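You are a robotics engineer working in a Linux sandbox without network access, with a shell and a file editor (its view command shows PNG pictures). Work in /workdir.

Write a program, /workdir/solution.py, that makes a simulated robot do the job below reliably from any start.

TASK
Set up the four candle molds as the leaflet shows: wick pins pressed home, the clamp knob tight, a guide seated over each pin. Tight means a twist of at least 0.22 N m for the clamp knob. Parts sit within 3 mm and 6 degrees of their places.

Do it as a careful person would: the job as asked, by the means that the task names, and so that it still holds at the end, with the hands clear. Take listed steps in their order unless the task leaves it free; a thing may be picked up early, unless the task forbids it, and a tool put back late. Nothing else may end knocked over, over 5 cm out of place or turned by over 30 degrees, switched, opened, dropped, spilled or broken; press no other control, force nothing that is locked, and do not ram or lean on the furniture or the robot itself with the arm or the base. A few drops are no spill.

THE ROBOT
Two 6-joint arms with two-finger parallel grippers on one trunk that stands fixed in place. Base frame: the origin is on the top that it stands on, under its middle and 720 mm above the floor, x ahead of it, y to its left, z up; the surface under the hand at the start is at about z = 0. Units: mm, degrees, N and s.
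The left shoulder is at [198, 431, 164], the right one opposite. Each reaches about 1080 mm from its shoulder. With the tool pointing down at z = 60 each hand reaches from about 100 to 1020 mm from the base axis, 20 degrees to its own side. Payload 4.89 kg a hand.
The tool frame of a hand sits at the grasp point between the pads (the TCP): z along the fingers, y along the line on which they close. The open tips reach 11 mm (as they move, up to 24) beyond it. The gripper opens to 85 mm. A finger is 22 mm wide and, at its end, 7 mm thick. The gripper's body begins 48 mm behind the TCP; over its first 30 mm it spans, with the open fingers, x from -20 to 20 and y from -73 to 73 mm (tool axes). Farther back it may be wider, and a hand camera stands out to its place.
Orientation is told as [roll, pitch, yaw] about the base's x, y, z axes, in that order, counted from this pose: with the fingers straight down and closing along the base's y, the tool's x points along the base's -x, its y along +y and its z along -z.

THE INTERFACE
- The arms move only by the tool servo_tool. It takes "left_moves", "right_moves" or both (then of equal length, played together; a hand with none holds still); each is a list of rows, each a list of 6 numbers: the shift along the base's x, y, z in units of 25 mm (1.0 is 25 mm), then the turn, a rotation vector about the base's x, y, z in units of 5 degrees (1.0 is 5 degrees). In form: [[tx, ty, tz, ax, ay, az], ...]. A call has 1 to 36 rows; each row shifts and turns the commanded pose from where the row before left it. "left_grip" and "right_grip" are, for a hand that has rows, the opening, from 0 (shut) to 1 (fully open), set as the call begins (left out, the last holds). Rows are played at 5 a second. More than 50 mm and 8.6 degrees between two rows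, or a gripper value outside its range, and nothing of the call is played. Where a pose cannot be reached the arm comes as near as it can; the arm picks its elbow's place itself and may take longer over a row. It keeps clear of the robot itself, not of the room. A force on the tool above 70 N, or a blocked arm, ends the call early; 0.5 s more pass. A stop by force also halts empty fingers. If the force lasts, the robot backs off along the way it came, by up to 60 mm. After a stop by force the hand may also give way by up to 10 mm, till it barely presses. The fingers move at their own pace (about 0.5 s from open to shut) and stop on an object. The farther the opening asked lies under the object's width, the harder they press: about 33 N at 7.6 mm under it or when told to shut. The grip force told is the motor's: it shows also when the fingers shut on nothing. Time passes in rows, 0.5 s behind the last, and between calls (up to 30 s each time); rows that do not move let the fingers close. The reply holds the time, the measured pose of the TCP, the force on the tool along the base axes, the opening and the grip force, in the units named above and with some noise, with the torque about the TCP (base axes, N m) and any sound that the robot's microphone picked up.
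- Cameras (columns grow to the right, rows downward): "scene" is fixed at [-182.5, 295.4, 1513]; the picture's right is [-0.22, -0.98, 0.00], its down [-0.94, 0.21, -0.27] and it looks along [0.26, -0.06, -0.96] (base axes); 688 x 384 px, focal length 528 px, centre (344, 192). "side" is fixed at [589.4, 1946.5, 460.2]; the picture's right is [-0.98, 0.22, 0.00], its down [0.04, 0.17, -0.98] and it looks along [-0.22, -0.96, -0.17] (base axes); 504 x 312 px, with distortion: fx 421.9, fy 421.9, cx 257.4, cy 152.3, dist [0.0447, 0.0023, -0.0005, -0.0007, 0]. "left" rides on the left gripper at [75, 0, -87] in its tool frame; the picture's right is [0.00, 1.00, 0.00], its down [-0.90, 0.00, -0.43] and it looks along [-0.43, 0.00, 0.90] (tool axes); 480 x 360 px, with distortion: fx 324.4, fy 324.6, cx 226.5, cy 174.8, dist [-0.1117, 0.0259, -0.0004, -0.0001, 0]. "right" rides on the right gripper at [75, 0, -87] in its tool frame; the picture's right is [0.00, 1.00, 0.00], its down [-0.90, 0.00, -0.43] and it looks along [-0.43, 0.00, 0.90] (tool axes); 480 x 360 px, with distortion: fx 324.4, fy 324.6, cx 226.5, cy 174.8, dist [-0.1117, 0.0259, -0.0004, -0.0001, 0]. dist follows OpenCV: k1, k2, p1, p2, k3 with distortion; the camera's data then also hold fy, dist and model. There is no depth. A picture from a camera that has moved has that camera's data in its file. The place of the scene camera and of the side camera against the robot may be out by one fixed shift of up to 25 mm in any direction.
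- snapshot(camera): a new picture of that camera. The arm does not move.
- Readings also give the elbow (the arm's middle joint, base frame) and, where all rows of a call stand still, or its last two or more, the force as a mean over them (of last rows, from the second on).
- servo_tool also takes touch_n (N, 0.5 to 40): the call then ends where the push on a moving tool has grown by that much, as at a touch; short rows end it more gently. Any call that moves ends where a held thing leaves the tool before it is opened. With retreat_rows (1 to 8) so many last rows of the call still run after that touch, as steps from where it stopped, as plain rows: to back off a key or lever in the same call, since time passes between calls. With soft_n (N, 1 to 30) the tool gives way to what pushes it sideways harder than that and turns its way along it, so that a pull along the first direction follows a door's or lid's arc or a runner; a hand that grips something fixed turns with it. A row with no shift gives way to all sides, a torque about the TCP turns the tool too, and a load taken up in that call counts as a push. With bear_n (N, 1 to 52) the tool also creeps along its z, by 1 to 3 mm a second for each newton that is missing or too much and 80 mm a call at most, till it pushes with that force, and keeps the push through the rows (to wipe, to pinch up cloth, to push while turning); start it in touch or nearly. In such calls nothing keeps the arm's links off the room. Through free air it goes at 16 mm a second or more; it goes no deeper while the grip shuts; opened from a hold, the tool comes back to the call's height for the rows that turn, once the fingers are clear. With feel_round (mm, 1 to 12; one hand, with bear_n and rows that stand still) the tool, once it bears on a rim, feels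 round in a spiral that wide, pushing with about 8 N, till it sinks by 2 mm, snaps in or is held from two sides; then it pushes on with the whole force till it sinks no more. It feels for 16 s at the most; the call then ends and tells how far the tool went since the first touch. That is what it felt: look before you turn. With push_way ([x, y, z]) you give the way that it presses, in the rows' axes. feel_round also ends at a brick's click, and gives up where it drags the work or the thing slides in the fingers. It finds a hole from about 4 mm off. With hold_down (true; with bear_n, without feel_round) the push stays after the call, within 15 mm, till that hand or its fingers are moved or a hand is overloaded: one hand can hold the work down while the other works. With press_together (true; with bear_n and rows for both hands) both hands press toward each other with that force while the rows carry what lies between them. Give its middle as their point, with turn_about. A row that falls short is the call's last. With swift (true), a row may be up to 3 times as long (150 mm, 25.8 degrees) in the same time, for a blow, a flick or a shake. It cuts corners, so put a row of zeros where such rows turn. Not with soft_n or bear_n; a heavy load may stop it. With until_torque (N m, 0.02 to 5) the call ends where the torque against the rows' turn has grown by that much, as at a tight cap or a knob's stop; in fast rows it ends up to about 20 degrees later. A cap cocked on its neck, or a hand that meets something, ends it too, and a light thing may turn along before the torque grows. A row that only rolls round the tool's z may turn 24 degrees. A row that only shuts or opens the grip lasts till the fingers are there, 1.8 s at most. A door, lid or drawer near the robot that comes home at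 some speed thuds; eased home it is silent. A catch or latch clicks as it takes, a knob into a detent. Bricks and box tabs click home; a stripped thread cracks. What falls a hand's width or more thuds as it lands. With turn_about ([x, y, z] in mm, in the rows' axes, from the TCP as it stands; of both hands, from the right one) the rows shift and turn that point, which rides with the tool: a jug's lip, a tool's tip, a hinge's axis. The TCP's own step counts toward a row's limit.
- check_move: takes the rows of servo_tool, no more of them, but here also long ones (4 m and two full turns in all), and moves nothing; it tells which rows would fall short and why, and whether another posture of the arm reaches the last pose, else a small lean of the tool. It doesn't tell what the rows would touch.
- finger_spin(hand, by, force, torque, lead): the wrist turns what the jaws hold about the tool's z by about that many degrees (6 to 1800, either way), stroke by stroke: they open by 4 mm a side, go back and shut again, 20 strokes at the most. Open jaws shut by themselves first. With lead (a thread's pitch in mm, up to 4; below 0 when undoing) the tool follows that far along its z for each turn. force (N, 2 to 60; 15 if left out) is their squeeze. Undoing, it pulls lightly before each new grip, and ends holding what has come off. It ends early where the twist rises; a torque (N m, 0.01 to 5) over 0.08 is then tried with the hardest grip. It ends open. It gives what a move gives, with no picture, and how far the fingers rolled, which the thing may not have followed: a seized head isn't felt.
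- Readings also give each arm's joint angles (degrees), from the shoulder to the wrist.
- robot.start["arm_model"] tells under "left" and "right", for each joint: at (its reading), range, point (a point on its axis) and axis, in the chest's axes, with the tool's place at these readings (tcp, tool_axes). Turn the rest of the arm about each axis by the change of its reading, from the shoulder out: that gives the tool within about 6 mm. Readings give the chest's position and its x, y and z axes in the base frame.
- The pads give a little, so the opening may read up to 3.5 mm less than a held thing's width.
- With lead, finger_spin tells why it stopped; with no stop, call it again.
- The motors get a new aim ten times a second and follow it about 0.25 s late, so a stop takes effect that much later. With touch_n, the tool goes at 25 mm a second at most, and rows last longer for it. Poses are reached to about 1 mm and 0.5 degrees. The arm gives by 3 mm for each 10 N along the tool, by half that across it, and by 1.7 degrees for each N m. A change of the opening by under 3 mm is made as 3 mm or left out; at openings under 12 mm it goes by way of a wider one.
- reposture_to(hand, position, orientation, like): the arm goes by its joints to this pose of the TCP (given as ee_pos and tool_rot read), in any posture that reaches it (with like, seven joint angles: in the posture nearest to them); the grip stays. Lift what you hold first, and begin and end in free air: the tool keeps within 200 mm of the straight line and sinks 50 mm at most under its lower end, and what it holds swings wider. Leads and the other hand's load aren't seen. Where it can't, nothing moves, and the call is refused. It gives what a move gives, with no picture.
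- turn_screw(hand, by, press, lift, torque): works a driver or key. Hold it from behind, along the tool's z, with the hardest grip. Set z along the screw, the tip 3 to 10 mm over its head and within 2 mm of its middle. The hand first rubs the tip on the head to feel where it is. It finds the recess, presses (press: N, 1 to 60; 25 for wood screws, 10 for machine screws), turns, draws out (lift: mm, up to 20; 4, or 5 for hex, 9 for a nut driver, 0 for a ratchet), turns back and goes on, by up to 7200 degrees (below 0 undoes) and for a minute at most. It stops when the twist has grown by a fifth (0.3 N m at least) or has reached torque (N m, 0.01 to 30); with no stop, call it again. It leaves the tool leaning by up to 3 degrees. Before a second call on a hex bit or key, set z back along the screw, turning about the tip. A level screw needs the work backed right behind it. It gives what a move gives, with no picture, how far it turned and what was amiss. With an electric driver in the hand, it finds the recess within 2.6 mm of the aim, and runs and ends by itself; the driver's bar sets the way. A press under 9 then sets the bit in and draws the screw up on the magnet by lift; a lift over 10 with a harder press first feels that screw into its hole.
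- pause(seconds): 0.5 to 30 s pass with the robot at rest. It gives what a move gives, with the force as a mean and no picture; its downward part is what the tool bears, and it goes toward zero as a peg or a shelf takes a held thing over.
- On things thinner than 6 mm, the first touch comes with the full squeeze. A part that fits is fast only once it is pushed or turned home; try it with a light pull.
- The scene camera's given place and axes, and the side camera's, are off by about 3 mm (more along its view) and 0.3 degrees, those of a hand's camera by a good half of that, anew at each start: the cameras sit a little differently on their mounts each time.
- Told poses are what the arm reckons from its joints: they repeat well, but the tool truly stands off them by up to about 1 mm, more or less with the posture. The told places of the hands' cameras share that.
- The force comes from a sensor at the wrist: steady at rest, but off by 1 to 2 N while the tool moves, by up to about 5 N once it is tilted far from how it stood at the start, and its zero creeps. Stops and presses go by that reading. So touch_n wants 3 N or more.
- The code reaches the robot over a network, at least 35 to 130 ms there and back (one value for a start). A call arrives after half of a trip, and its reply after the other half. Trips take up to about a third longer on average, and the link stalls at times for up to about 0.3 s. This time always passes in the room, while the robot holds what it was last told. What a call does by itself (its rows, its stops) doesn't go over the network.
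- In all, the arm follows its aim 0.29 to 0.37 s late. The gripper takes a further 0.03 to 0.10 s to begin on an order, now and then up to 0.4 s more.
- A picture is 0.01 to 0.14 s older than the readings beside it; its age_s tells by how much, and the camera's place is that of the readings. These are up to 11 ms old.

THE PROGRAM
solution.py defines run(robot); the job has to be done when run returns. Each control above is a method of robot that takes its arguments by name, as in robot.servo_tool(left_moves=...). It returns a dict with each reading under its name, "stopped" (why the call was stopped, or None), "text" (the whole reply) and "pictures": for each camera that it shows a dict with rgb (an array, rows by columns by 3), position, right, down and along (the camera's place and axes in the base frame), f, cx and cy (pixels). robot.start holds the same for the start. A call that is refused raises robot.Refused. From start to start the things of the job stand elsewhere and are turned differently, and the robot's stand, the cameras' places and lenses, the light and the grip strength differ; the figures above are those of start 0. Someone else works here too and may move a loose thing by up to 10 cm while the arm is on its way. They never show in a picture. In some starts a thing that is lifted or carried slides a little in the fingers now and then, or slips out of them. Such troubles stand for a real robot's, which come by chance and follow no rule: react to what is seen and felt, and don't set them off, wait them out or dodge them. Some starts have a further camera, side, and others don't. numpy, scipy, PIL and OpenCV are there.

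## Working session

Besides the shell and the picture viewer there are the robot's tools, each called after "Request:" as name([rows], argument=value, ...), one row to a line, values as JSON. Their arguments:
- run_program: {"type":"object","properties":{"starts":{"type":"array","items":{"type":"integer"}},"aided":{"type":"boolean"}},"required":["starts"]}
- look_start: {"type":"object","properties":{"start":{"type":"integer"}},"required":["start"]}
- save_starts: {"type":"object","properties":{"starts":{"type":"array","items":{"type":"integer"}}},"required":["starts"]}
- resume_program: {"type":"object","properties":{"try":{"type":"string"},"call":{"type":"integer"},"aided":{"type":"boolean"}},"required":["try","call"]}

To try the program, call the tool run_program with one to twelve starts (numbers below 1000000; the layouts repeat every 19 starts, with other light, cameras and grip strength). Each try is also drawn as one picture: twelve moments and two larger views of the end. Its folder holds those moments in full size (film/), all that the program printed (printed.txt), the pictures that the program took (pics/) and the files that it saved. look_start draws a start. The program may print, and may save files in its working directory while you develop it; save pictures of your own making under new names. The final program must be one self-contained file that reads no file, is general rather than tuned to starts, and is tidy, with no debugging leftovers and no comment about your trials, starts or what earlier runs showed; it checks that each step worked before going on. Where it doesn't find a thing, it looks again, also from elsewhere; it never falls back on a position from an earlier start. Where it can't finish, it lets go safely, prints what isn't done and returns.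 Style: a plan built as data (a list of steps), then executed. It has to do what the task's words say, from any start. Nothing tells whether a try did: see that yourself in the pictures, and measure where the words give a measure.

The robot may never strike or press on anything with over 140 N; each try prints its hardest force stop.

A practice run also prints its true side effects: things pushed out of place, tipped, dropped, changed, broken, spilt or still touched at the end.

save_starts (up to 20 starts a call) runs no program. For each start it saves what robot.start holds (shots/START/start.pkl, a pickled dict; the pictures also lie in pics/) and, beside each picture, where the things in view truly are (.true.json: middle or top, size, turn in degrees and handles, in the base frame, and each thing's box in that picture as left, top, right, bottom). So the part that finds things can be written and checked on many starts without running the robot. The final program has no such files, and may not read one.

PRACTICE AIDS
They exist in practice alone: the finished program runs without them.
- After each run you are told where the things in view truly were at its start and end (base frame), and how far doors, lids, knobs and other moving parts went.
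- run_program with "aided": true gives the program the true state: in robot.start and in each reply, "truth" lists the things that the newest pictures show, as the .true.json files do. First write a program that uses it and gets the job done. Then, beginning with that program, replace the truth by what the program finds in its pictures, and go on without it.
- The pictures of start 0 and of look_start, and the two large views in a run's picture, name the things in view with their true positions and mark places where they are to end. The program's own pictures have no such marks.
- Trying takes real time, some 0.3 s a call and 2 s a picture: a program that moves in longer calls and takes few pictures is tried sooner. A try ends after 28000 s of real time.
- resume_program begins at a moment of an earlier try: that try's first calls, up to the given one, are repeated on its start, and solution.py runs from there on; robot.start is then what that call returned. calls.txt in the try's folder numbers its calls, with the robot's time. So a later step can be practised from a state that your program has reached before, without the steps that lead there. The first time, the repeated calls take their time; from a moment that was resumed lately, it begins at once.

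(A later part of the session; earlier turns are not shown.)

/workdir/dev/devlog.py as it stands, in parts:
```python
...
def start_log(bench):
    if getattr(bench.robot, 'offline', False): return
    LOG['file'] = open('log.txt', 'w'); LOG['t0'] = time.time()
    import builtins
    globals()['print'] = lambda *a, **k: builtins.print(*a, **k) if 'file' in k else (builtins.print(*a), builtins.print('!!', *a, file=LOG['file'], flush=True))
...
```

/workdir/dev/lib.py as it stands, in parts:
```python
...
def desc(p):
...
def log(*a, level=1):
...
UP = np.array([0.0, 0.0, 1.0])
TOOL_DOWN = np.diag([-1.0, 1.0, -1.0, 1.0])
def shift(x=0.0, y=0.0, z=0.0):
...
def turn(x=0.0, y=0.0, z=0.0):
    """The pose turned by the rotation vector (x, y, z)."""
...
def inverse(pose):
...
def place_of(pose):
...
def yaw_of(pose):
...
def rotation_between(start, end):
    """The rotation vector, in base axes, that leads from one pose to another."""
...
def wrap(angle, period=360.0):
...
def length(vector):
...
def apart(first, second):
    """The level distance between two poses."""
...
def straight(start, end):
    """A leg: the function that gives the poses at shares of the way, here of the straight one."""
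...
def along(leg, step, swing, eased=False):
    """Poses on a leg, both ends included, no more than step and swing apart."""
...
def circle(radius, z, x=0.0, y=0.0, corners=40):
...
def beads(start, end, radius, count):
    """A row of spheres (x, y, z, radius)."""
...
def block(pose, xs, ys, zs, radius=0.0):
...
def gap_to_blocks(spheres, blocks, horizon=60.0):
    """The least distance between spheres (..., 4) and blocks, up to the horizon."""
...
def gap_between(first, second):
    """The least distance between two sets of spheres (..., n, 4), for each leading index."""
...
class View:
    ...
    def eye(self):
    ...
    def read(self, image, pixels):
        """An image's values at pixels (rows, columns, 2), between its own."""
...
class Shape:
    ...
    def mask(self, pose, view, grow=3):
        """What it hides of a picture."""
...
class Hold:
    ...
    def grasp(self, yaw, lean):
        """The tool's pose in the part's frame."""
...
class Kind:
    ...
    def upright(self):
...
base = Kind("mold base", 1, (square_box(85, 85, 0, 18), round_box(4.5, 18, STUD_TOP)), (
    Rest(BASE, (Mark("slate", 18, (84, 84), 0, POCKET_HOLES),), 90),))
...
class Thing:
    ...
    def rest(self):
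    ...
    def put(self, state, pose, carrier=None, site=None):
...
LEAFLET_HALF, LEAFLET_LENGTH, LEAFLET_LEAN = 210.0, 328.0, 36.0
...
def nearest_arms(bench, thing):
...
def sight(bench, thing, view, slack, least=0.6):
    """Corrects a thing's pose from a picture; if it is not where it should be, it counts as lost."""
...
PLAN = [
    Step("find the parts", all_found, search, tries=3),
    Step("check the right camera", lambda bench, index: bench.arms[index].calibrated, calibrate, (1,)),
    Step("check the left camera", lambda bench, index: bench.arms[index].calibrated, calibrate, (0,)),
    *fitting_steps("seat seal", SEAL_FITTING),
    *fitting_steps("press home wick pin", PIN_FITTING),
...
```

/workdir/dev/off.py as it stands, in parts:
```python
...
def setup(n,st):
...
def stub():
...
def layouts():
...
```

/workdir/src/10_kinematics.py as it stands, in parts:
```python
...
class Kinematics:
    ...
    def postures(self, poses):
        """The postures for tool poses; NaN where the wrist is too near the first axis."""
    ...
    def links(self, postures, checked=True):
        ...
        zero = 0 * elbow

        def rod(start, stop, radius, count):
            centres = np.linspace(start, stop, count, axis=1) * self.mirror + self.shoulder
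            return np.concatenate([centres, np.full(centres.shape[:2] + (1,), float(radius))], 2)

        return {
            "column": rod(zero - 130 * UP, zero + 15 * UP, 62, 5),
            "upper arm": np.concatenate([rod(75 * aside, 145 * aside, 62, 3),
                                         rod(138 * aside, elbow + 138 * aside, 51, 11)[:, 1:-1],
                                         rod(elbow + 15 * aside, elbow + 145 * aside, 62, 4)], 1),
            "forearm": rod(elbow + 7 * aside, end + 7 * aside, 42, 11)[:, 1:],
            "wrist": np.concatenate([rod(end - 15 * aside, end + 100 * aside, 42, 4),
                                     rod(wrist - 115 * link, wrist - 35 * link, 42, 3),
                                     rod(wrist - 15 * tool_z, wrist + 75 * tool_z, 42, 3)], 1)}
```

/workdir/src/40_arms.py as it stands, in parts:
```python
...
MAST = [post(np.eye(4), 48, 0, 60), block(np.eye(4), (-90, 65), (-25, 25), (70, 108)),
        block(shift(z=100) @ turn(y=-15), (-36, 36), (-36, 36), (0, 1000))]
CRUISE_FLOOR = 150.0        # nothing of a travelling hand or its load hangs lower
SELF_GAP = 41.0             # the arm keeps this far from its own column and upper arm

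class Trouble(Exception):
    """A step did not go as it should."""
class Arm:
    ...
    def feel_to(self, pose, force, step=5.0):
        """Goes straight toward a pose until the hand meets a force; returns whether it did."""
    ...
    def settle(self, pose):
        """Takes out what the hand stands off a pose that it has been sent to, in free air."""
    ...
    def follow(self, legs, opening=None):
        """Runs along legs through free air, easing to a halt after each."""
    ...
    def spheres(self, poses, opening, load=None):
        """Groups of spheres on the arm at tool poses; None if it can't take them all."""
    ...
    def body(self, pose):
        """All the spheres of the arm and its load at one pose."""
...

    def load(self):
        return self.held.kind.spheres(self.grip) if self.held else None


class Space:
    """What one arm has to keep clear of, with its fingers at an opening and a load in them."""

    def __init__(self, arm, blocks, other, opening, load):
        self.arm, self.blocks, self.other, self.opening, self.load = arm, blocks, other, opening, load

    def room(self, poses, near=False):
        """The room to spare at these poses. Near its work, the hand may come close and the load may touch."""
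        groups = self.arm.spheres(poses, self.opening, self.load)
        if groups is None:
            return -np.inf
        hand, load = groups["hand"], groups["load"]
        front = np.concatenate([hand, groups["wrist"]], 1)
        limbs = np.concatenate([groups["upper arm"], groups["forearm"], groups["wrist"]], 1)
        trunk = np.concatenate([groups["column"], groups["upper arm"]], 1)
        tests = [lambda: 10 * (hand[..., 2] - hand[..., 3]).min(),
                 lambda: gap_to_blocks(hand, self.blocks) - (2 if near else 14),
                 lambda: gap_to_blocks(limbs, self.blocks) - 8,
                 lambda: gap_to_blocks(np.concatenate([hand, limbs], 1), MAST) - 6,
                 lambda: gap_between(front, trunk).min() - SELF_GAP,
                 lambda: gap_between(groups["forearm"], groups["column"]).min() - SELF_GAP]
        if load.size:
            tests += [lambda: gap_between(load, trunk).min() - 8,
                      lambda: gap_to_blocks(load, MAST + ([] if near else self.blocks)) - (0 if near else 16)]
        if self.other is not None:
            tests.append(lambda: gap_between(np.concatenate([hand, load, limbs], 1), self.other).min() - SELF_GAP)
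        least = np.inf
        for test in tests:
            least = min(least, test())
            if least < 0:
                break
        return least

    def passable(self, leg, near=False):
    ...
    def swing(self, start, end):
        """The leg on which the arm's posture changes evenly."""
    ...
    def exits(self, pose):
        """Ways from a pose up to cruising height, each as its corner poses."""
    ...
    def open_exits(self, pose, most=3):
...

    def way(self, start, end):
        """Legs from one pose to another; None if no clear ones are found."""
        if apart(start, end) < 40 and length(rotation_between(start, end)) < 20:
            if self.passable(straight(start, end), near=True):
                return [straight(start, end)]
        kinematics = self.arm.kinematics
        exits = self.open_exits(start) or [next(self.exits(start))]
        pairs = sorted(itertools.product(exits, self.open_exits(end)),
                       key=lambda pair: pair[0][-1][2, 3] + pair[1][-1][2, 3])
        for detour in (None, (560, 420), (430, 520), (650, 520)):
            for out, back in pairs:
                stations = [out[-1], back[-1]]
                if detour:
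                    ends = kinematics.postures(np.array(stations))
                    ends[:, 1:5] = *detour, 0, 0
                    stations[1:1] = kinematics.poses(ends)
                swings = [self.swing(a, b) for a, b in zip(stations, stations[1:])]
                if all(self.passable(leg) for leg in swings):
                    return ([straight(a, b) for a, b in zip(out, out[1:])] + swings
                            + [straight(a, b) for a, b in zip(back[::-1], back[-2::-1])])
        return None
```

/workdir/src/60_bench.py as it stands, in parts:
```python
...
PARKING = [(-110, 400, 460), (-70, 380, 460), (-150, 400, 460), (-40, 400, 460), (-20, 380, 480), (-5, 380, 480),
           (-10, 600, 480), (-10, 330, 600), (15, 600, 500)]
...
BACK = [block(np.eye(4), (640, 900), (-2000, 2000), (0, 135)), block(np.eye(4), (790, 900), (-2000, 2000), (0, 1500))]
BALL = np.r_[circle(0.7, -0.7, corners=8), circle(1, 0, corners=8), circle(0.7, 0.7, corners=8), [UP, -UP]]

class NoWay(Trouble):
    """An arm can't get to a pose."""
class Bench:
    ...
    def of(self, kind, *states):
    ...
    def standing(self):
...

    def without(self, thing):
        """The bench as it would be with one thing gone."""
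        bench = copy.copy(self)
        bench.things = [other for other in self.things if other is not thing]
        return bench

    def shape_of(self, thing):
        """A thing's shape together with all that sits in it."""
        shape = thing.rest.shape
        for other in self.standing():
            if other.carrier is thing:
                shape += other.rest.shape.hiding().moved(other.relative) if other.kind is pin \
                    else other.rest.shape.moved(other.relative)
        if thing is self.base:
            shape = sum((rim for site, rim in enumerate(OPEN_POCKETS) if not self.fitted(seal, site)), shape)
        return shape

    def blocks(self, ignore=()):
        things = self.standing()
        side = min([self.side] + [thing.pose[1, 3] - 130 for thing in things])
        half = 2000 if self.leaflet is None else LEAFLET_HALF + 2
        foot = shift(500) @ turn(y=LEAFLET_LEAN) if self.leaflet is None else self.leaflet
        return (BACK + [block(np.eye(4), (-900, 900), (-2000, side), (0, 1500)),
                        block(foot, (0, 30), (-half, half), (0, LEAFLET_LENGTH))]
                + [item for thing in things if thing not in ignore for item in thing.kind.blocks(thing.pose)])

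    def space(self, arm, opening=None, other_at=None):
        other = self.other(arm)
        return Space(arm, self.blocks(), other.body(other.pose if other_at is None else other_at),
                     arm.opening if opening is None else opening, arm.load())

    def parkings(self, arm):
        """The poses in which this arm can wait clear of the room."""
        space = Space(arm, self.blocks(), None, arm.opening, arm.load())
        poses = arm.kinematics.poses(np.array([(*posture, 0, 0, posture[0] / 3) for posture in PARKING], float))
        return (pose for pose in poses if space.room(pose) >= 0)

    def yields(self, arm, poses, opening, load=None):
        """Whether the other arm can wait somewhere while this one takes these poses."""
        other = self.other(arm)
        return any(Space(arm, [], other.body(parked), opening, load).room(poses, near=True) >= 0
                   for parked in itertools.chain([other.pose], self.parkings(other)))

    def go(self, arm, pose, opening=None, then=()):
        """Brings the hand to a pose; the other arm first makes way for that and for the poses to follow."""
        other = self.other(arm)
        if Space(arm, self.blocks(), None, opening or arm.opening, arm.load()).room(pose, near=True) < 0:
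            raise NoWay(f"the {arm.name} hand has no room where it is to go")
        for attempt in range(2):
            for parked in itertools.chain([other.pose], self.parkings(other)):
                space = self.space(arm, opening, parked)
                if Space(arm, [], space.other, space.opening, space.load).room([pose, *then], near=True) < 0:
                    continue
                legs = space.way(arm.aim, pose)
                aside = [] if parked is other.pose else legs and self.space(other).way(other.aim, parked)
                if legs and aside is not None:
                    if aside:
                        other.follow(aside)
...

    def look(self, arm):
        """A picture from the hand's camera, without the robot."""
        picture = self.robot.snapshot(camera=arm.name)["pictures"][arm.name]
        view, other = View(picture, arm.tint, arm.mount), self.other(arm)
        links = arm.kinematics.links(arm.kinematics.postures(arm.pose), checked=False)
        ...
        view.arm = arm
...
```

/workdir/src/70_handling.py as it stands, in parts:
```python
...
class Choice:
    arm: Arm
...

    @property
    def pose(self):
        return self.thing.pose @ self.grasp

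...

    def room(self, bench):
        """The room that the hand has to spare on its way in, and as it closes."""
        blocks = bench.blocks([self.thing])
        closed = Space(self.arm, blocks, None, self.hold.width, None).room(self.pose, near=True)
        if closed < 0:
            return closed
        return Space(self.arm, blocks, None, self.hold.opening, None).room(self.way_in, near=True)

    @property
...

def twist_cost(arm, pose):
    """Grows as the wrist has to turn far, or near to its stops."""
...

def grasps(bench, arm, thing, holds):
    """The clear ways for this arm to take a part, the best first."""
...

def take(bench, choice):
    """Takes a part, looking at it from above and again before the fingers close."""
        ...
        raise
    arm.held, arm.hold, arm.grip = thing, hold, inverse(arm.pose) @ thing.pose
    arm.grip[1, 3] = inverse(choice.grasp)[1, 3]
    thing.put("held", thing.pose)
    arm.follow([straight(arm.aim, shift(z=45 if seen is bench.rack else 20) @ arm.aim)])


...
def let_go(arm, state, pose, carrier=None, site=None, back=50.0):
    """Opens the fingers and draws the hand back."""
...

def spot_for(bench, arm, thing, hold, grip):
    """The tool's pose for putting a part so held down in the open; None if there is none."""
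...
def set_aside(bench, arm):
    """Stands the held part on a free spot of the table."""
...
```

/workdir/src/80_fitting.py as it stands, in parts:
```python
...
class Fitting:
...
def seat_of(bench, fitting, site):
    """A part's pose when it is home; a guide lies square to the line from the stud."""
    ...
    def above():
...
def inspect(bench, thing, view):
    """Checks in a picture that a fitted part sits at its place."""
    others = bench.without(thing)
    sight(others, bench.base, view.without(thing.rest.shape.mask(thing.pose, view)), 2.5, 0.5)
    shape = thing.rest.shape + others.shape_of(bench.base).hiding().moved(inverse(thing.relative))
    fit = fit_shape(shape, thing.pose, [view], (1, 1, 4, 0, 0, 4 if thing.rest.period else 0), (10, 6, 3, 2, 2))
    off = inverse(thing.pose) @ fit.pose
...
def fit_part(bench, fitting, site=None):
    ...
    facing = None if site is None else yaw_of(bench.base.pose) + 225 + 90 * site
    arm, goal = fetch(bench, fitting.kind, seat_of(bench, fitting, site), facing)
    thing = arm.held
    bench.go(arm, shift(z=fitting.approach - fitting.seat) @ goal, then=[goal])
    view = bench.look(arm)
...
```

View /tmp/a.png

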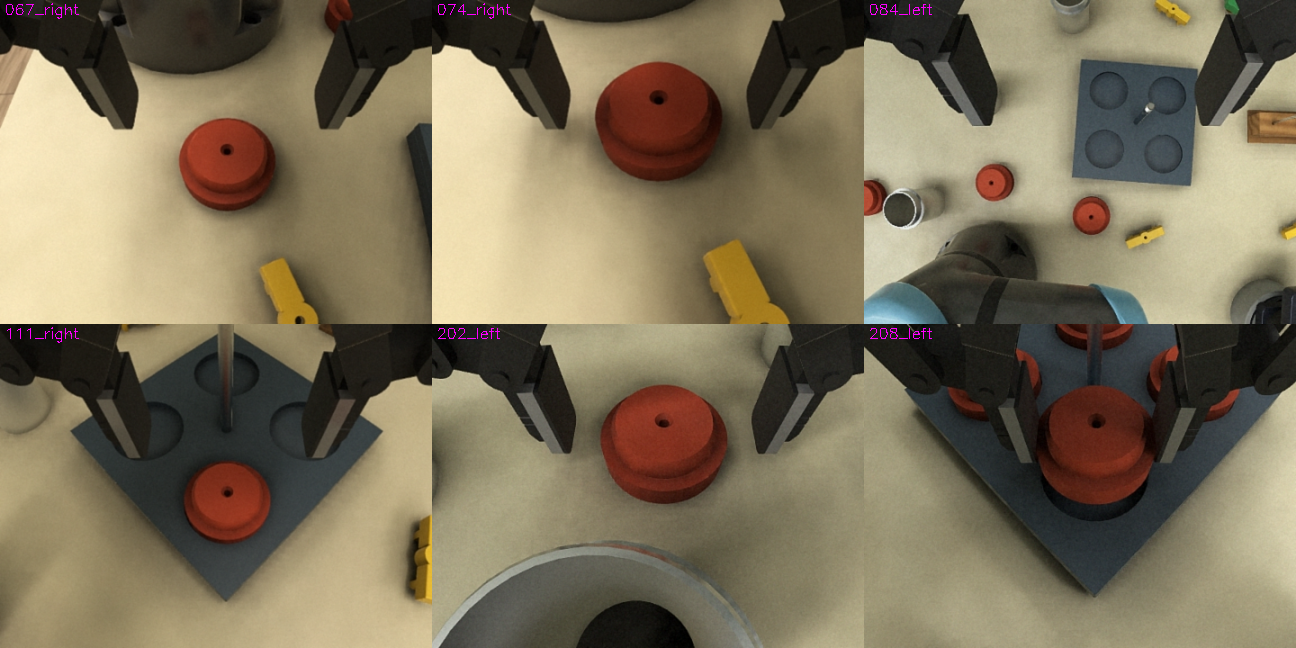

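```bash
cd /workdir/dev; sed -i "s/getattr(bench.robot, 'offline', False)/'offline' in vars(type(bench.robot))/" devlog.py; cat > st.py <<'E'
from off import *
L=layouts()
for n,st in L.items():
    b=setup(n,st); off=b.leaflet[1,3]
    T=[t for t in b.things if t.carrier is None]
    P=np.array([place_of(t.pose)[:2] for t in T])
    rel=P-P[0]
    D=length(P[:,None]-P[None])+np.eye(len(P))*1e4
    print(n,'leaf',place_of(b.leaflet)[:2].round(),'base',P[0].round(),round(yaw_of(T[0].pose)),'rack rel',rel[1].round(),round(yaw_of(T[1].pose)),'plate rel',rel[2].round(),'x',P[3:,0].min().round(),P[3:,0].max().round(),'y-off',(P[3:,1]-off).min().round(),(P[3:,1]-off).max().round(),
      'dist to base',length(rel[3:]).min().round(),length(rel[3:]).max().round(),'minsep',D[3:,3:].min().round(),'col',min(length(P-(60,420)).min(),length(P-(60,-420)).min()).round(),'mast',length(P).min().round())
im=np.full((760,1500,3),255,np.uint8)
col={'mold base':(120,60,0),'pin rack':(30,90,160),'clamp plate':(0,0,0),'rubber seal':(0,0,220),'mold tube':(150,150,150),'clamp knob':(0,160,0),'pin guide':(0,200,220)}
for n,st in L.items():
    b=setup(n,st); off=b.leaflet[1,3]
    for t in b.things:
        if t.carrier is None:
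            p=place_of(t.pose); cv2.circle(im,(int(750-(p[1]-off)),int(700-p[0])),8,col[t.kind.name],-1)
cv2.imwrite('/tmp/a.png',im)
E
python3 st.py
```

```text
0 leaf [560. 200.] base [282. 200.] 86 rack rel [   0. -250.] 90 plate rel [-185. -397.] x 87.0 474.0 y-off -362.0 469.0 dist to base 160.0 469.0 minsep 91.0 col 134.0 mast 138.0
1 leaf [560.  -3.] base [392. -39.] 19 rack rel [-175. -151.] 95 plate rel [-129. -358.] x 73.0 499.0 y-off -318.0 510.0 dist to base 193.0 559.0 minsep 70.0 col 139.0 mast 132.0
2 leaf [560. 125.] base [311. 126.] 0 rack rel [ -28. -248.] 111 plate rel [ 105. -460.] x 80.0 454.0 y-off -320.0 416.0 dist to base 132.0 431.0 minsep 98.0 col 171.0 mast 150.0
3 leaf [524.  43.] base [275. 108.] 3 rack rel [  23. -239.] 81 plate rel [ -22. -453.] x 6.0 529.0 y-off -330.0 443.0 dist to base 154.0 467.0 minsep 74.0 col 141.0 mast 152.0
4 leaf [500. 200.] base [274. 199.] 0 rack rel [ -58. -195.] 80 plate rel [ -60. -455.] x 81.0 536.0 y-off -296.0 450.0 dist to base 144.0 465.0 minsep 98.0 col 133.0 mast 158.0
5 leaf [540. 200.] base [275. 199.] 0 rack rel [   3. -200.] 113 plate rel [-178. -416.] x 28.0 471.0 y-off -316.0 437.0 dist to base 153.0 460.0 minsep 76.0 col 123.0 mast 93.0
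6 leaf [540. 150.] base [272. 192.] 7 rack rel [ -50. -222.] 126 plate rel [ 133. -450.] x 72.0 447.0 y-off -161.0 462.0 dist to base 174.0 425.0 minsep 62.0 col 132.0 mast 117.0
7 leaf [540. 100.] base [221. 221.] 6 rack rel [ -15. -225.] 90 plate rel [-122. -423.] x 31.0 451.0 y-off -284.0 584.0 dist to base 169.0 465.0 minsep 78.0 col 145.0 mast 110.0
8 leaf [520.  60.] base [362.   0.] 89 rack rel [-201. -182.] 107 plate rel [ -99. -449.] x 105.0 447.0 y-off -356.0 381.0 dist to base 165.0 463.0 minsep 69.0 col 142.0 mast 185.0
9 leaf [540. 200.] base [278. 199.] 0 rack rel [ -10. -206.] 101 plate rel [ -71. -472.] x 72.0 587.0 y-off -318.0 484.0 dist to base 155.0 488.0 minsep 81.0 col 158.0 mast 172.0
14 leaf [534. -77.] base [276.  -0.] 0 rack rel [ -53. -207.] 87 plate rel [  -2. -487.] x 123.0 582.0 y-off -266.0 544.0 dist to base 153.0 491.0 minsep 67.0 col 224.0 mast 123.0
```

View /tmp/a.png

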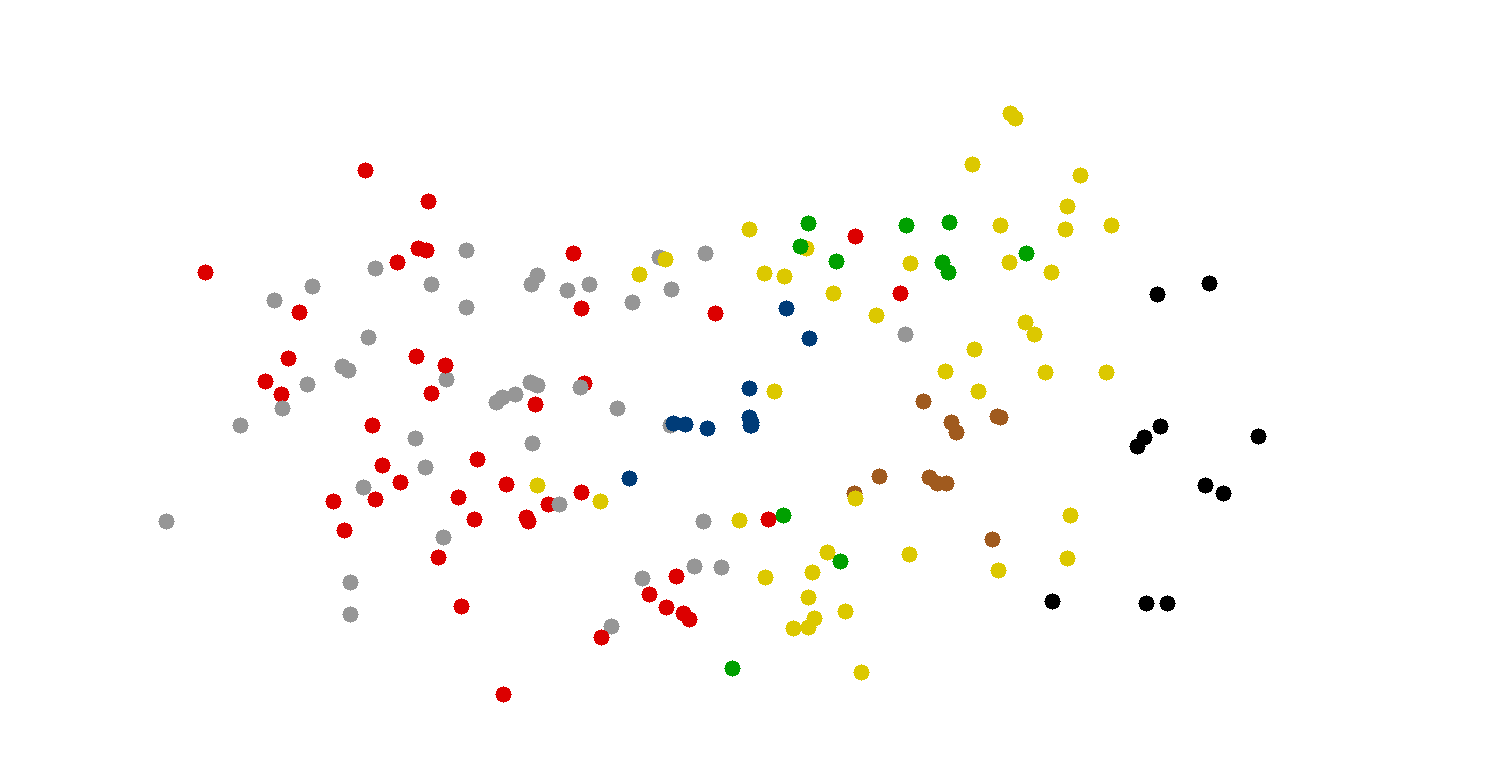

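View /workdir/start0/pics/000_scene.png

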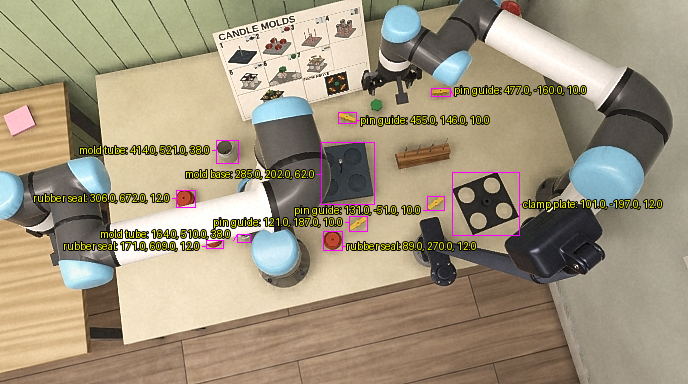

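```bash
cd /workdir; cp -r src /tmp/src_v1; python3 - <<'E'
import re
def sub(f,a,b):
    s=open(f).read(); assert s.count(a)==1,(f,a,s.count(a)); open(f,'w').write(s.replace(a,b))
sub('src/10_kinematics.py','rod(75 * aside, 145 * aside, 62, 3)','rod(75 * aside, 156 * aside, 62, 3)')
f='src/40_arms.py'
s=open(f).read()
i=s.index('    def way(self, start, end):')
s=s[:i]+'''    def hubs(self, pose, most=4):
        """Upright poses high over the table to which the arm can swing from this one."""
        heading, *_, twist = self.arm.kinematics.postures(pose)[0]
        hubs = self.arm.kinematics.poses(np.array([(heading + aside, reach, height, 0, 0, twist)
                                                   for aside in (0, -25, 25, -50, 50) for reach, height in HUBS]))
        return list(itertools.islice((hub for hub in hubs if self.passable(self.swing(pose, hub))), most))

    def way(self, start, end):
        """Legs from one pose to another; None if no clear ones are found."""
        if apart(start, end) < 40 and length(rotation_between(start, end)) < 20:
            if self.passable(straight(start, end), near=True):
                return [straight(start, end)]
        ends = self.open_exits(start) or [next(self.exits(start))], self.open_exits(end)
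        for by_hubs in (False, True):
            outs, backs = ([(way, [hub]) for way in ways for hub in self.hubs(way[-1])][:6] if by_hubs
                           else [(way, []) for way in ways] for ways in ends)
            for first, last in sorted(itertools.product(range(len(outs)), range(len(backs))), key=sum):
                (out, out_hub), (back, back_hub) = outs[first], backs[last]
                stations = [out[-1], *out_hub, *back_hub, back[-1]]
                swings = [self.swing(a, b) for a, b in zip(stations, stations[1:])]
                if self.passable(swings[len(out_hub)]):
                    return ([straight(a, b) for a, b in zip(out, out[1:])] + swings
                            + [straight(a, b) for a, b in zip(back[::-1], back[-2::-1])])
        return None
'''
s=s.replace('''SELF_GAP = 41.0 ''','''HUBS = (560, 420), (430, 520), (650, 520), (340, 460)   # reaches and heights of the wrist for detours
SELF_GAP = 41.0 ''')
s=s.replace('''class Space:''','''class ImaginedArm(Arm):
    """A copy of an arm that moves in thought only."""

    def __init__(self, arm):
        vars(self).update(vars(arm))

    def play(self, poses, opening=None, **options):
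        self.pose = self.aim = list(poses)[-1]
        self.opening = self.opening if opening is None else opening


class Space:''')
s=s.replace('''        if self.other is not None:
            tests.append(lambda: gap_between(np.concatenate([hand, load, limbs], 1), self.other).min() - SELF_GAP)
''','')
s=s.replace('''                 lambda: gap_between(groups["forearm"], groups["column"]).min() - SELF_GAP]''','''                 lambda: gap_between(groups["forearm"], groups["column"]).min() - SELF_GAP,
                 lambda: gap_between(np.concatenate([hand, load, limbs], 1), self.other).min() - SELF_GAP]''')
s=s.replace('''    def load(self):
''','''    def column(self):
        """The spheres of the part of it that never moves."""
        return beads(self.kinematics.shoulder - 130 * UP, self.kinematics.shoulder + 15 * UP, 62, 5)[None]

    def load(self):
''')
open(f,'w').write(s)

f='src/60_bench.py'
s=open(f).read()
i=s.index('    def blocks(self, ignore=()):'); j=s.index('    def look(self, arm):')
s=s[:i]+'''    def blocks(self, ignore=()):
        if self.leaflet is None:
            side, leaflet = self.side, block(shift(500) @ turn(y=LEAFLET_LEAN), (0, 30), (-2000, 2000), (0, 330))
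        else:
            side = min(self.side, self.leaflet[1, 3] - WALL_FROM_LEAFLET)
            leaflet = block(self.leaflet, (0, 30), (-LEAFLET_HALF - 2, LEAFLET_HALF + 2), (0, LEAFLET_LENGTH))
        return (BACK + [block(np.eye(4), (-900, 900), (-2000, side), (0, 1500)), leaflet]
                + [item for thing in self.standing() if thing not in ignore for item in thing.kind.blocks(thing.pose)])

    def space(self, arm, opening=None, ignore=(), other_at=None):
        """The room for an arm; unless the other's pose is given, that one is taken to make way."""
        other = self.other(arm)
        return Space(arm, self.blocks(ignore), other.column() if other_at is None else other.body(other_at),
                     arm.opening if opening is None else opening, arm.load())

    def parkings(self, arm):
        """The poses in which this arm can wait clear of the room."""
        space = self.space(arm)
        poses = arm.kinematics.poses(np.array([(*posture, 0, 0, posture[0] / 3) for posture in PARKING], float))
        return (pose for pose in poses if space.room(pose) >= 0)

    def go(self, arm, pose, opening=None, then=()):
        """Brings the hand to a pose; the other arm first makes way for that and for the poses to follow."""
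        other = self.other(arm)
        alone = self.space(arm, opening)
        if alone.room(pose, near=True) < 0 or alone.way(arm.aim, pose) is None:
            raise NoWay(f"the {arm.name} hand has no room where it is to go")
        for attempt in range(2):
            for parked in itertools.chain([other.aim], self.parkings(other)):
                space = self.space(arm, opening, other_at=parked)
                if Space(arm, [], space.other, space.opening, space.load).room([pose, *then], near=True) < 0:
                    continue
                legs = space.way(arm.aim, pose)
                aside = [] if parked is other.aim else legs and self.space(other, other_at=arm.aim).way(other.aim, parked)
                if legs and aside is not None:
                    if aside:
                        other.follow(aside)
                    arm.follow(legs, opening)
                    arm.settle(pose)
                    return
            if attempt == 0:
                self.park(arm)
        raise NoWay(f"the {arm.name} arm finds no clear way")

    def can_go(self, arm, pose, then=()):
        bench, arm = self.imagined(arm)
        try:
            bench.go(arm, pose, then=then)
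        except NoWay:
            return False
        return True

    def park(self, arm):
        space = self.space(arm, other_at=self.other(arm).aim)
        legs = next(filter(None, (space.way(arm.aim, pose) for pose in self.parkings(arm))), None)
        if legs:
            arm.follow(legs)

'''+s[j:]
i=s.index('    def without(self, thing):'); j=s.index('    def shape_of(')
s=s[:i]+'''    def imagined(self, *members):
        """A copy of the bench on which to try things out in thought, and the copies of these arms or things."""
        twins = {thing: copy.copy(thing) for thing in self.things} | {arm: ImaginedArm(arm) for arm in self.arms}
        bench = copy.copy(self)
        bench.things, bench.arms = [twins[thing] for thing in self.things], [twins[arm] for arm in self.arms]
        bench.base, bench.rack = twins[self.base], twins[self.rack]
        for thing in bench.things:
            thing.carrier = twins.get(thing.carrier)
        for arm in bench.arms:
            arm.held = twins.get(arm.held)
        return bench, *(twins[member] for member in members)

    def without(self, thing):
        """The bench as it would be with one thing gone."""
        bench, thing = self.imagined(thing)
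        bench.things.remove(thing)
        return bench

'''+s[j:]
s=s.replace('BALL = np.r_','WALL_FROM_LEAFLET = 770.0   # the leaflet stands in the middle of the table, which has a wall to its right\nBALL = np.r_')
open(f,'w').write(s)

f='src/70_handling.py'
s=open(f).read()
i=s.index('    def room(self, bench):'); j=s.index('    @property\n    def way_in')
s=s[:i]+'''    def room(self, bench):
        """The room that the hand has to spare on its way in, and as it closes."""
        closed = bench.space(self.arm, self.hold.width, [self.thing]).room(self.pose, near=True)
        if closed < 0:
            return closed
        return bench.space(self.arm, self.hold.opening, [self.thing]).room(self.way_in, near=True)

'''+s[j:]
i=s.index('def grasps('); j=s.index('def take(')
s=s[:i]+'''def lift(arm, thing, hold):
    """Raises the part between the fingers out of whatever it sits in."""
    rise = 45 if thing.carrier else 20
    arm.held, arm.hold, arm.grip = thing, hold, inverse(arm.pose) @ thing.pose
    thing.put("held", thing.pose)
    arm.follow([straight(arm.aim, shift(z=rise) @ arm.aim)])


def grasps(bench, arm, thing, holds, most):
    """The clear ways for this arm to take a part, the best first, each with the bench and the arm as they would then be."""
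    def candidates():
        for hold in holds:
            for lean in hold.leans:
                choices = [Choice(arm, thing, hold, hold.grasp(yaw, lean)) for yaw in hold.yaws]
                rooms = [(choice.room(bench), choice) for choice in choices]
                ranked = [(twist_cost(arm, choice.pose) - min(room, 12), choice) for room, choice in rooms if room >= 0]
                yield from (choice for _, choice in sorted(ranked, key=lambda entry: entry[0])[:3])

    for choice in itertools.islice(candidates(), most):
        laden, hand, part = bench.imagined(arm, thing)
        try:
            laden.go(hand, choice.hover, choice.hold.opening, [choice.pose])
        except NoWay:
            continue
        hand.play([choice.pose], choice.hold.width)
        lift(hand, part, choice.hold)
        if laden.space(hand).open_exits(hand.aim, 1):
            yield choice, laden, hand


def placing(bench, arm, seat, rise, period, facing=None):
    """A tool pose that puts the held part on a seat, turned by any multiple of a period, and that the arm can
    come down to from rise above it; if possible, with the tool's yaw near facing. None if there is none."""
    ranked = []
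    for angle in range(0, 360, period or 15):
        if not period and facing is not None:
            angle += facing - yaw_of(seat @ inverse(arm.grip) @ TOOL_DOWN)
        pose = seat @ turn(z=angle) @ inverse(arm.grip)
        if np.isfinite(arm.kinematics.postures(pose)).all():
            aside = 0 if facing is None else abs(wrap(yaw_of(pose @ TOOL_DOWN) - facing))
            ranked.append((twist_cost(arm, pose) + aside / 8, pose))
    space = bench.space(arm, arm.hold.release)
    clear = (pose for _, pose in sorted(ranked, key=lambda entry: entry[0])
             if space.room(along(straight(shift(z=2) @ pose, shift(z=rise) @ pose), 15, 5), near=True) >= 0)
    return next((pose for pose in itertools.islice(clear, 3) if bench.can_go(arm, shift(z=rise) @ pose, [pose])), None)


def free_spots(bench, thing):
    """Places on the table with room for a hand all round the part, those on its way to the base first."""
    blocks = bench.blocks([thing]) + MAST
    radius = length(thing.kind.spheres(np.eye(4))[:, :2]).max()
    spots, taken = [shift(x, y) for x in range(150, 540, 15) for y in range(-480, 490, 15)], [thing.pose]
    for spot in sorted(spots, key=lambda spot: apart(spot, thing.pose) + 0.5 * apart(spot, bench.base.pose)):
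        if (min(apart(spot, shift(*arm.kinematics.shoulder)) for arm in bench.arms) > 290
                and apart(spot, bench.base.pose) > 165 + radius and min(apart(spot, other) for other in taken) > 70
                and gap_to_blocks(beads(place_of(spot), place_of(spot) + 100 * UP, radius, 5), blocks) > 32):
            taken.append(spot)
            yield spot


'''+s[j:]
s=s.replace('''    arm.held, arm.hold, arm.grip = thing, hold, inverse(arm.pose) @ thing.pose
    arm.grip[1, 3] = inverse(choice.grasp)[1, 3]
    thing.put("held", thing.pose)
    arm.follow([straight(arm.aim, shift(z=45 if seen is bench.rack else 20) @ arm.aim)])
''','''    lift(arm, thing, hold)
    arm.grip[1, 3] = inverse(choice.grasp)[1, 3]
''')
i=s.index('def spot_for(')
s=s[:i]+'''def set_aside(bench, arm, spots=()):
    """Stands the held part on one of these spots, or else on any free one."""
    spots = itertools.chain(spots, itertools.islice(free_spots(bench, arm.held), 15))
    goal = next((goal for goal in (placing(bench, arm, spot, 25, 0) for spot in spots) if goal is not None), None)
    if goal is None:
        raise Trouble(f"there is no room to put the {arm.held.kind.name} down")
    log("set aside", desc(goal @ arm.grip))  #dev
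    bench.go(arm, shift(z=25) @ goal, then=[goal])
    arm.feel_to(shift(z=-5) @ goal, 4.0, 2.0)
    pose = arm.pose @ arm.grip
    let_go(arm, "loose", shift(*place_of(pose)[:2]) @ turn(z=yaw_of(pose)))


@dataclass
class Errand:
    """Getting a part of a kind to a seat, to which it comes down from rise above."""
    kind: Kind
    seat: np.ndarray
    rise: float
    facing: float = None

    def parts(self, bench):
        return sorted(bench.of(self.kind, "loose"), key=lambda thing: apart(thing.pose, self.seat))

    def goal(self, bench, arm):
        """The tool's pose on the seat, if this hand holds a part in such a way that it can get there."""
        if arm.held and arm.held.kind is self.kind and arm.hold is self.kind.upright.holds[0]:
            return placing(bench, arm, self.seat, self.rise, self.kind.upright.period, self.facing)
        return None

    def direct(self, bench, things=None):
        """A way to take a part such that it can go straight to the seat."""
        for thing in things or self.parts(bench):
            for arm in nearest_arms(bench, thing) if thing.rest is self.kind.upright else ():
                for choice, laden, hand in grasps(bench, arm, thing, thing.rest.holds[:1], 3):
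                    if self.goal(laden, hand) is not None:
                        return choice
        return None

    def relayed(self, bench):
        """A way to take a part, and a spot to stand it on from where it can go straight to the seat."""
        moves = (removal(bench, thing, lambda after, moved: self.direct(after, [moved])) for thing in self.parts(bench))
        return next(filter(None, moves), None)

    def cleared(self, bench):
        """A way to take something that is in the way, and a spot to stand it on."""
        def nearness(other):
            return min([apart(other.pose, self.seat) - 80]
                       + [apart(other.pose, thing.pose) for thing in self.parts(bench) if thing is not other])

        others = sorted((thing for thing in bench.standing() if thing.carrier is None and thing.rest.holds), key=nearness)
        for solved in (self.direct, self.relayed):
            for other in others[:6]:
                move = solved(bench.without(other)) and removal(bench, other, lambda after, _: solved(after))
                if move:
                    return move
        moves = (removal(bench, other, lambda *_: True) for other in others[:6] if not other.moved)
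        return next(filter(None, moves), None)


def removal(bench, thing, helps):
    """A way to take a part and a spot to stand it on, such that the bench would then be one that helps."""
    spots, verdicts = list(itertools.islice(free_spots(bench, thing), 12)), {}
    for arm in nearest_arms(bench, thing):
        for choice, laden, hand in grasps(bench, arm, thing, thing.rest.holds, 12):
            for index, spot in enumerate(spots):
                if verdicts.get(index, True) and placing(laden, hand, spot, 25, 0) is not None:
                    after, moved = bench.imagined(thing)
                    moved.put("loose", spot)
                    verdicts[index] = helps(after, moved)
                    if verdicts[index]:
                        return choice, spot
    return None


def fetch(bench, errand):
    """Gets a part into a hand that can put it on the seat; returns that arm and the tool's pose there."""
    for _ in range(6):
        for arm in bench.arms:
            goal = errand.goal(bench, arm)
            if goal is not None:
                return arm, goal
            if arm.held:
                set_aside(bench, arm)
        choice = errand.direct(bench)
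        move = (choice, None) if choice else errand.relayed(bench) or errand.cleared(bench)
        if move is None:
            break
        choice, spot = move
        take(bench, choice)
        if spot is not None:
            choice.thing.moved = True
            set_aside(bench, choice.arm, [spot])
    raise Trouble(f"no {errand.kind.name} can be brought to its place")
'''
open(f,'w').write(s)
sub('src/80_fitting.py','''    arm, goal = fetch(bench, fitting.kind, seat_of(bench, fitting, site), facing)
    thing = arm.held
    bench.go(arm, shift(z=fitting.approach - fitting.seat) @ goal, then=[goal])''','''    errand = Errand(fitting.kind, seat_of(bench, fitting, site), fitting.approach - fitting.seat, facing)
    arm, goal = fetch(bench, errand)
    thing = arm.held
    bench.go(arm, shift(z=errand.rise) @ goal, then=[goal])''')
sub('src/80_fitting.py','''    others = bench.without(thing)
    sight(others, bench.base, view.without(thing.rest.shape.mask(thing.pose, view)), 2.5, 0.5)
''','''    others = bench.without(thing)
    sight(others, others.base, view.without(thing.rest.shape.mask(thing.pose, view)), 2.5, 0.5)
    bench.base.put("loose", others.base.pose)
''')
sub('src/80_fitting.py','others.shape_of(bench.base)','others.shape_of(others.base)')
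E
dev/build.sh; cd dev; timeout 550 python3 off.py
```

```text
0 ok takes seR seL seL > seL tuL > seL > seL piL piR piR piR tuL tuL tuL tuL > tuL plR > plR knL guR guL guR guR rows 735s cpu 29s
1 ok takes seL seL seR seL > seL piR piR piR piR tuL tuL tuL tuL plR > plR knR guR guR guR guR rows 656s cpu 171s
2 ok takes seL seR seL seL > seL piR piR piR piR tuL tuL tuL > tuL tuL > tuL plR knL guL guR guR guR > guR rows 683s cpu 218s
3 ok takes seL seR seL seL > seL piR piR piR piR tuL tuL tuL tuL plL knR guL guR guR guR rows 666s cpu 35s
4 FAIL seat guide 4: no pin guide can be brought to its place takes seR seL seL seL > seL piL piL piR piR tuL tuR tuL tuL plR > plR knL guL guL guR rows 611s cpu 19s
5 ok takes seL seL seL > seL tuL > seL > seL piL piL piR piR tuL tuL tuL tuL > tuL plR > plR knL guL guR guR > guL guL > guL rows 775s cpu 31s
6 ok takes seR seR seL seL > seL piL piR piR piR tuL tuL tuL tuL > tuL plR knL guL guL guR guL > guL rows 682s cpu 18s
```

```bash
cd /workdir/dev; cat > prof.py <<'E'
from off import *
import cProfile,pstats
stub(); L=layouts(); n=int(sys.argv[1]); b=setup(n,L[n])
t0=time.time()
ev=[]
lib.log=lambda *a,**k:print(round(time.time()-t0,1),*a)
pr=cProfile.Profile(); pr.enable()
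for s in PLAN:
    if s.action is lib.fit_part:
        try: s.action(b,*s.arguments)
        except Trouble as e: print('FAIL',s.title,e); break
pr.disable(); pstats.Stats(pr).sort_stats('cumtime').print_stats(28)
E
(timeout 400 python3 prof.py 1 | cut -c1-140 | grep -v '^$' > /tmp/p1.txt &) ; python3 off.py 4 | tail -8; python3 - <<'E'
from off import *
L=layouts(); b=setup(4,L[4])
for t in b.things: print(t.kind.name,desc(t.pose))
E
sleep 200; cat /tmp/p1.txt
```

```text
  lowered -6.1 False [0. 0.] [0. 0. 0.] 48
take pin guide left (81.2 135.9 25.7 | 0.0 0.0 168.4) 545.0
  closed 48 0.0 [0. 0. 0.]
  lowered -6.1 False [0. 0.] [0. 0. 0.] 48
take pin guide right (327.7 -95.7 25.7 | 0.0 0.0 64.0) 576.0
  closed 48 0.0 [0. 0. 0.]
  lowered -6.1 False [0. 0.] [0. 0. 0.] 48
4 FAIL seat guide 4: no pin guide can be brought to its place takes seR seL seL seL > seL piL piL piR piR tuL tuR tuL tuL plR > plR knL guL guL guR rows 611s cpu 19s
mold base (274.3 199.1 0.0 | 0.0 0.0 0.0)
pin rack (216.3 3.8 0.0 | 0.0 0.0 80.5)
clamp plate (214.8 -255.9 0.0 | 0.0 0.0 5.0)
rubber seal (306.8 518.6 0.0 | 0.0 0.0 0.0)
rubber seal (207.0 368.9 0.0 | 0.0 0.0 0.0)
rubber seal (180.3 475.8 0.0 | 0.0 0.0 0.0)
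rubber seal (387.5 650.4 0.0 | 0.0 0.0 0.0)
mold tube (133.0 228.9 0.0 | 0.0 0.0 0.0)
mold tube (409.8 382.8 0.0 | 0.0 0.0 0.0)
mold tube (410.8 278.2 0.0 | 0.0 0.0 0.0)
mold tube (312.5 369.9 0.0 | 0.0 0.0 0.0)
clamp knob (427.1 2.0 0.0 | 0.0 0.0 -22.7)
pin guide (329.0 4.5 0.0 | 0.0 0.0 15.9)
pin guide (535.7 -22.6 0.0 | 0.0 0.0 127.7)
pin guide (81.2 135.9 0.0 | 0.0 0.0 78.4)
pin guide (327.7 -95.7 0.0 | 0.0 0.0 154.0)
wick pin (206.4 -55.3 5.0 | 0.0 0.0 80.5)
wick pin (213.0 -15.9 5.0 | 0.0 0.0 80.5)
wick pin (219.6 23.6 5.0 | 0.0 0.0 80.5)
wick pin (226.2 63.0 5.0 | 0.0 0.0 80.5)
0.5 take rubber seal left (316.5 162.7 28.3 | 0.0 0.0 -30.0) 0.0
0.7   closed 50.5 0.1 [0. 0. 0.]
1.1   lowered -6.8 False [0. 0.] [0. 0. 0.] 50.5
1.6 take rubber seal left (498.5 318.8 28.3 | 0.0 0.0 -75.0) 25.0
1.8   closed 50.5 0.1 [0. 0. 0.]
2.2   lowered -6.8 False [0. 0.] [0. 0. 0.] 50.5
2.7 take rubber seal right (217.9 346.8 28.3 | 0.0 0.0 120.0) 50.6
2.9   closed 50.5 0.0 [0. 0. 0.]
3.3   lowered -6.8 False [0. 0.] [0. 0. 0.] 50.5
4.7 take rubber seal left (96.5 274.8 24.8 | 0.0 45.0 -75.0) 94.8
4.9   closed 49 0.1 [0. 0. 0.]
5.1 set aside (180.0 150.0 0.0 | 0.0 0.0 60.0)
6.0 take rubber seal left (180.0 150.0 28.3 | 0.0 0.0 -30.0) 126.4
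6.2   closed 50.5 0.1 [0. 0. 0.]
6.8   lowered -6.8 False [0. 0.] [0. 0. 0.] 50.5
7.3 take wick pin right (211.3 -130.5 74.0 | 0.0 0.0 65.3) 160.8
7.4   closed 2 0.0 [0. 0. 0.]
8.0   lowered -16.2 False [0. 0.] [0. 0. 0.] 2
8.4 take wick pin right (215.0 -170.4 74.0 | 0.0 0.0 -99.7) 209.4
8.6   closed 2 0.0 [0. 0. 0.]
8.9   lowered -16.2 False [0. 0.] [0. 0. 0.] 2
9.4 take wick pin right (218.7 -210.2 74.0 | 0.0 0.0 -54.7) 237.8
9.5   closed 2 0.0 [0. 0. 0.]
9.8   lowered -16.2 False [0. 0.] [0. 0. 0.] 2
10.3 take wick pin right (222.4 -250.0 74.0 | 0.0 0.0 65.3) 268.2
10.4   closed 2 0.0 [0. 0. 0.]
10.8   lowered -16.2 False [0. 0.] [0. 0. 0.] 2
11.4 take mold tube left (178.7 43.8 70.6 | 0.0 0.0 -90.0) 297.2
11.5   closed 44 0.1 [0. 0. 0.]
12.2   lowered -6.8 False [0. 0.] [0. 0. 0.] 44
12.7 take mold tube left (297.4 250.2 70.6 | 0.0 0.0 -90.0) 338.4
12.8   closed 44 0.1 [0. 0. 0.]
13.2   lowered -6.8 False [0. 0.] [0. 0. 0.] 44
13.8 take mold tube left (73.1 135.9 70.6 | 0.0 0.0 -45.0) 365.6
13.9   closed 44 0.1 [0. 0. 0.]
14.4   lowered -6.8 False [0. 0.] [0. 0. 0.] 44
14.9 take mold tube left (274.0 506.8 70.6 | 0.0 0.0 165.0) 395.0
15.1   closed 44 0.1 [0. 0. 0.]
15.6   lowered -6.8 False [0. 0.] [0. 0. 0.] 44
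186.4 take clamp plate right (267.2 -395.7 39.4 | 0.0 15.0 24.7) 434.0
186.6   closed 2 0.0 [0. 0. 0.]
186.9 set aside (360.0 -420.0 0.0 | 0.0 0.0 30.0)
187.9 take clamp plate right (360.0 -420.0 31.6 | 0.0 0.0 7.5) 454.8
188.1   closed 2 0.0 [0. 0. 0.]
189.0   lowered -6.1 False [0. 0.] [0. 0. 0.] 2
189.4 take clamp knob right (185.0 -36.5 33.2 | 0.0 0.0 122.2) 495.4
189.6   closed 22 0.0 [0. 0. 0.]
189.9   lowered -6.1 False [0. 0.] [0. 0. 0.] 22
190.3 take pin guide right (350.3 -227.3 25.7 | 0.0 0.0 118.2) 514.8
190.5   closed 48 0.0 [0. 0. 0.]
190.9   lowered -6.1 False [0. 0.] [0. 0. 0.] 48
191.3 take pin guide right (88.2 -98.6 25.7 | 0.0 0.0 127.8) 551.2
191.4   closed 48 0.0 [0. 0. 0.]
191.8   lowered -6.1 False [0. 0.] [0. 0. 0.] 48
192.1 take pin guide right (474.7 -253.7 25.7 | 0.0 0.0 -120.3) 590.0
192.3   closed 48 0.0 [0. 0. 0.]
192.6   lowered -6.1 False [0. 0.] [0. 0. 0.] 48
193.0 take pin guide right (493.6 -320.6 25.7 | 0.0 0.0 -5.9) 624.4
193.1   closed 48 0.0 [0. 0. 0.]
193.5   lowered -6.1 False [0. 0.] [0. 0. 0.] 48
         49663667 function calls (49644283 primitive calls) in 193.479 seconds
   Ordered by: cumulative time
   List reduced from 315 to 28 due to restriction <28>
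   ncalls  tottime  percall  cumtime  percall filename:lineno(function)
       18    0.001    0.000  193.480   10.749 /workdir/dev/lib.py:1769(fit_part)
       18    0.000    0.000  189.514   10.529 /workdir/dev/lib.py:1670(fetch)
      116    0.016    0.000  189.229    1.631 /workdir/dev/lib.py:1244(go)
      447    0.031    0.000  186.420    0.417 /workdir/dev/lib.py:1026(way)
    15671    0.339    0.000  181.242    0.012 /workdir/dev/lib.py:961(room)
       22    0.000    0.000  179.888    8.177 /workdir/dev/lib.py:1625(direct)
   262/43    0.000    0.000  179.160    4.167 {built-in method builtins.next}
       45    0.008    0.000  178.113    3.958 /workdir/dev/lib.py:1512(placing)
       87    0.001    0.000  177.742    2.043 /workdir/dev/lib.py:1526(<genexpr>)
       51    0.002    0.000  177.500    3.480 /workdir/dev/lib.py:1267(can_go)
       92    0.001    0.000  176.988    1.924 /workdir/dev/lib.py:1619(goal)
     9852    0.443    0.000  173.613    0.018 /workdir/dev/lib.py:987(passable)
     1962    0.007    0.000  133.636    0.068 /workdir/dev/lib.py:1033(<genexpr>)
      828    0.031    0.000  133.629    0.161 /workdir/dev/lib.py:1019(hubs)
     3318    0.049    0.000  133.132    0.040 /workdir/dev/lib.py:1024(<genexpr>)
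    42176   50.398    0.001  129.034    0.003 /workdir/dev/lib.py:191(gap_between)
    12040    0.774    0.000  117.176    0.010 /workdir/dev/lib.py:976(<lambda>)
   155965    0.282    0.000   78.496    0.001 /workdir/dev/lib.py:90(length)
  2122125   65.672    0.000   65.672    0.000 {method 'reduce' of 'numpy.ufunc' objects}
        9    0.000    0.000   65.353    7.261 /workdir/dev/lib.py:1275(park)
       87    0.001    0.000   65.322    0.751 /workdir/dev/lib.py:1277(<genexpr>)
    15671    0.221    0.000   26.812    0.002 /workdir/dev/lib.py:918(spheres)
      919    0.008    0.000   25.621    0.028 /workdir/dev/lib.py:1013(open_exits)
     2972    0.023    0.000   25.614    0.009 /workdir/dev/lib.py:1014(<genexpr>)
    47066   18.595    0.000   23.965    0.001 /workdir/dev/lib.py:172(gap_to_blocks)
24385/19979    0.018    0.000   16.623    0.001 {built-in method builtins.all}
     4256    0.018    0.000   16.602    0.004 /workdir/dev/lib.py:1016(<genexpr>)
```

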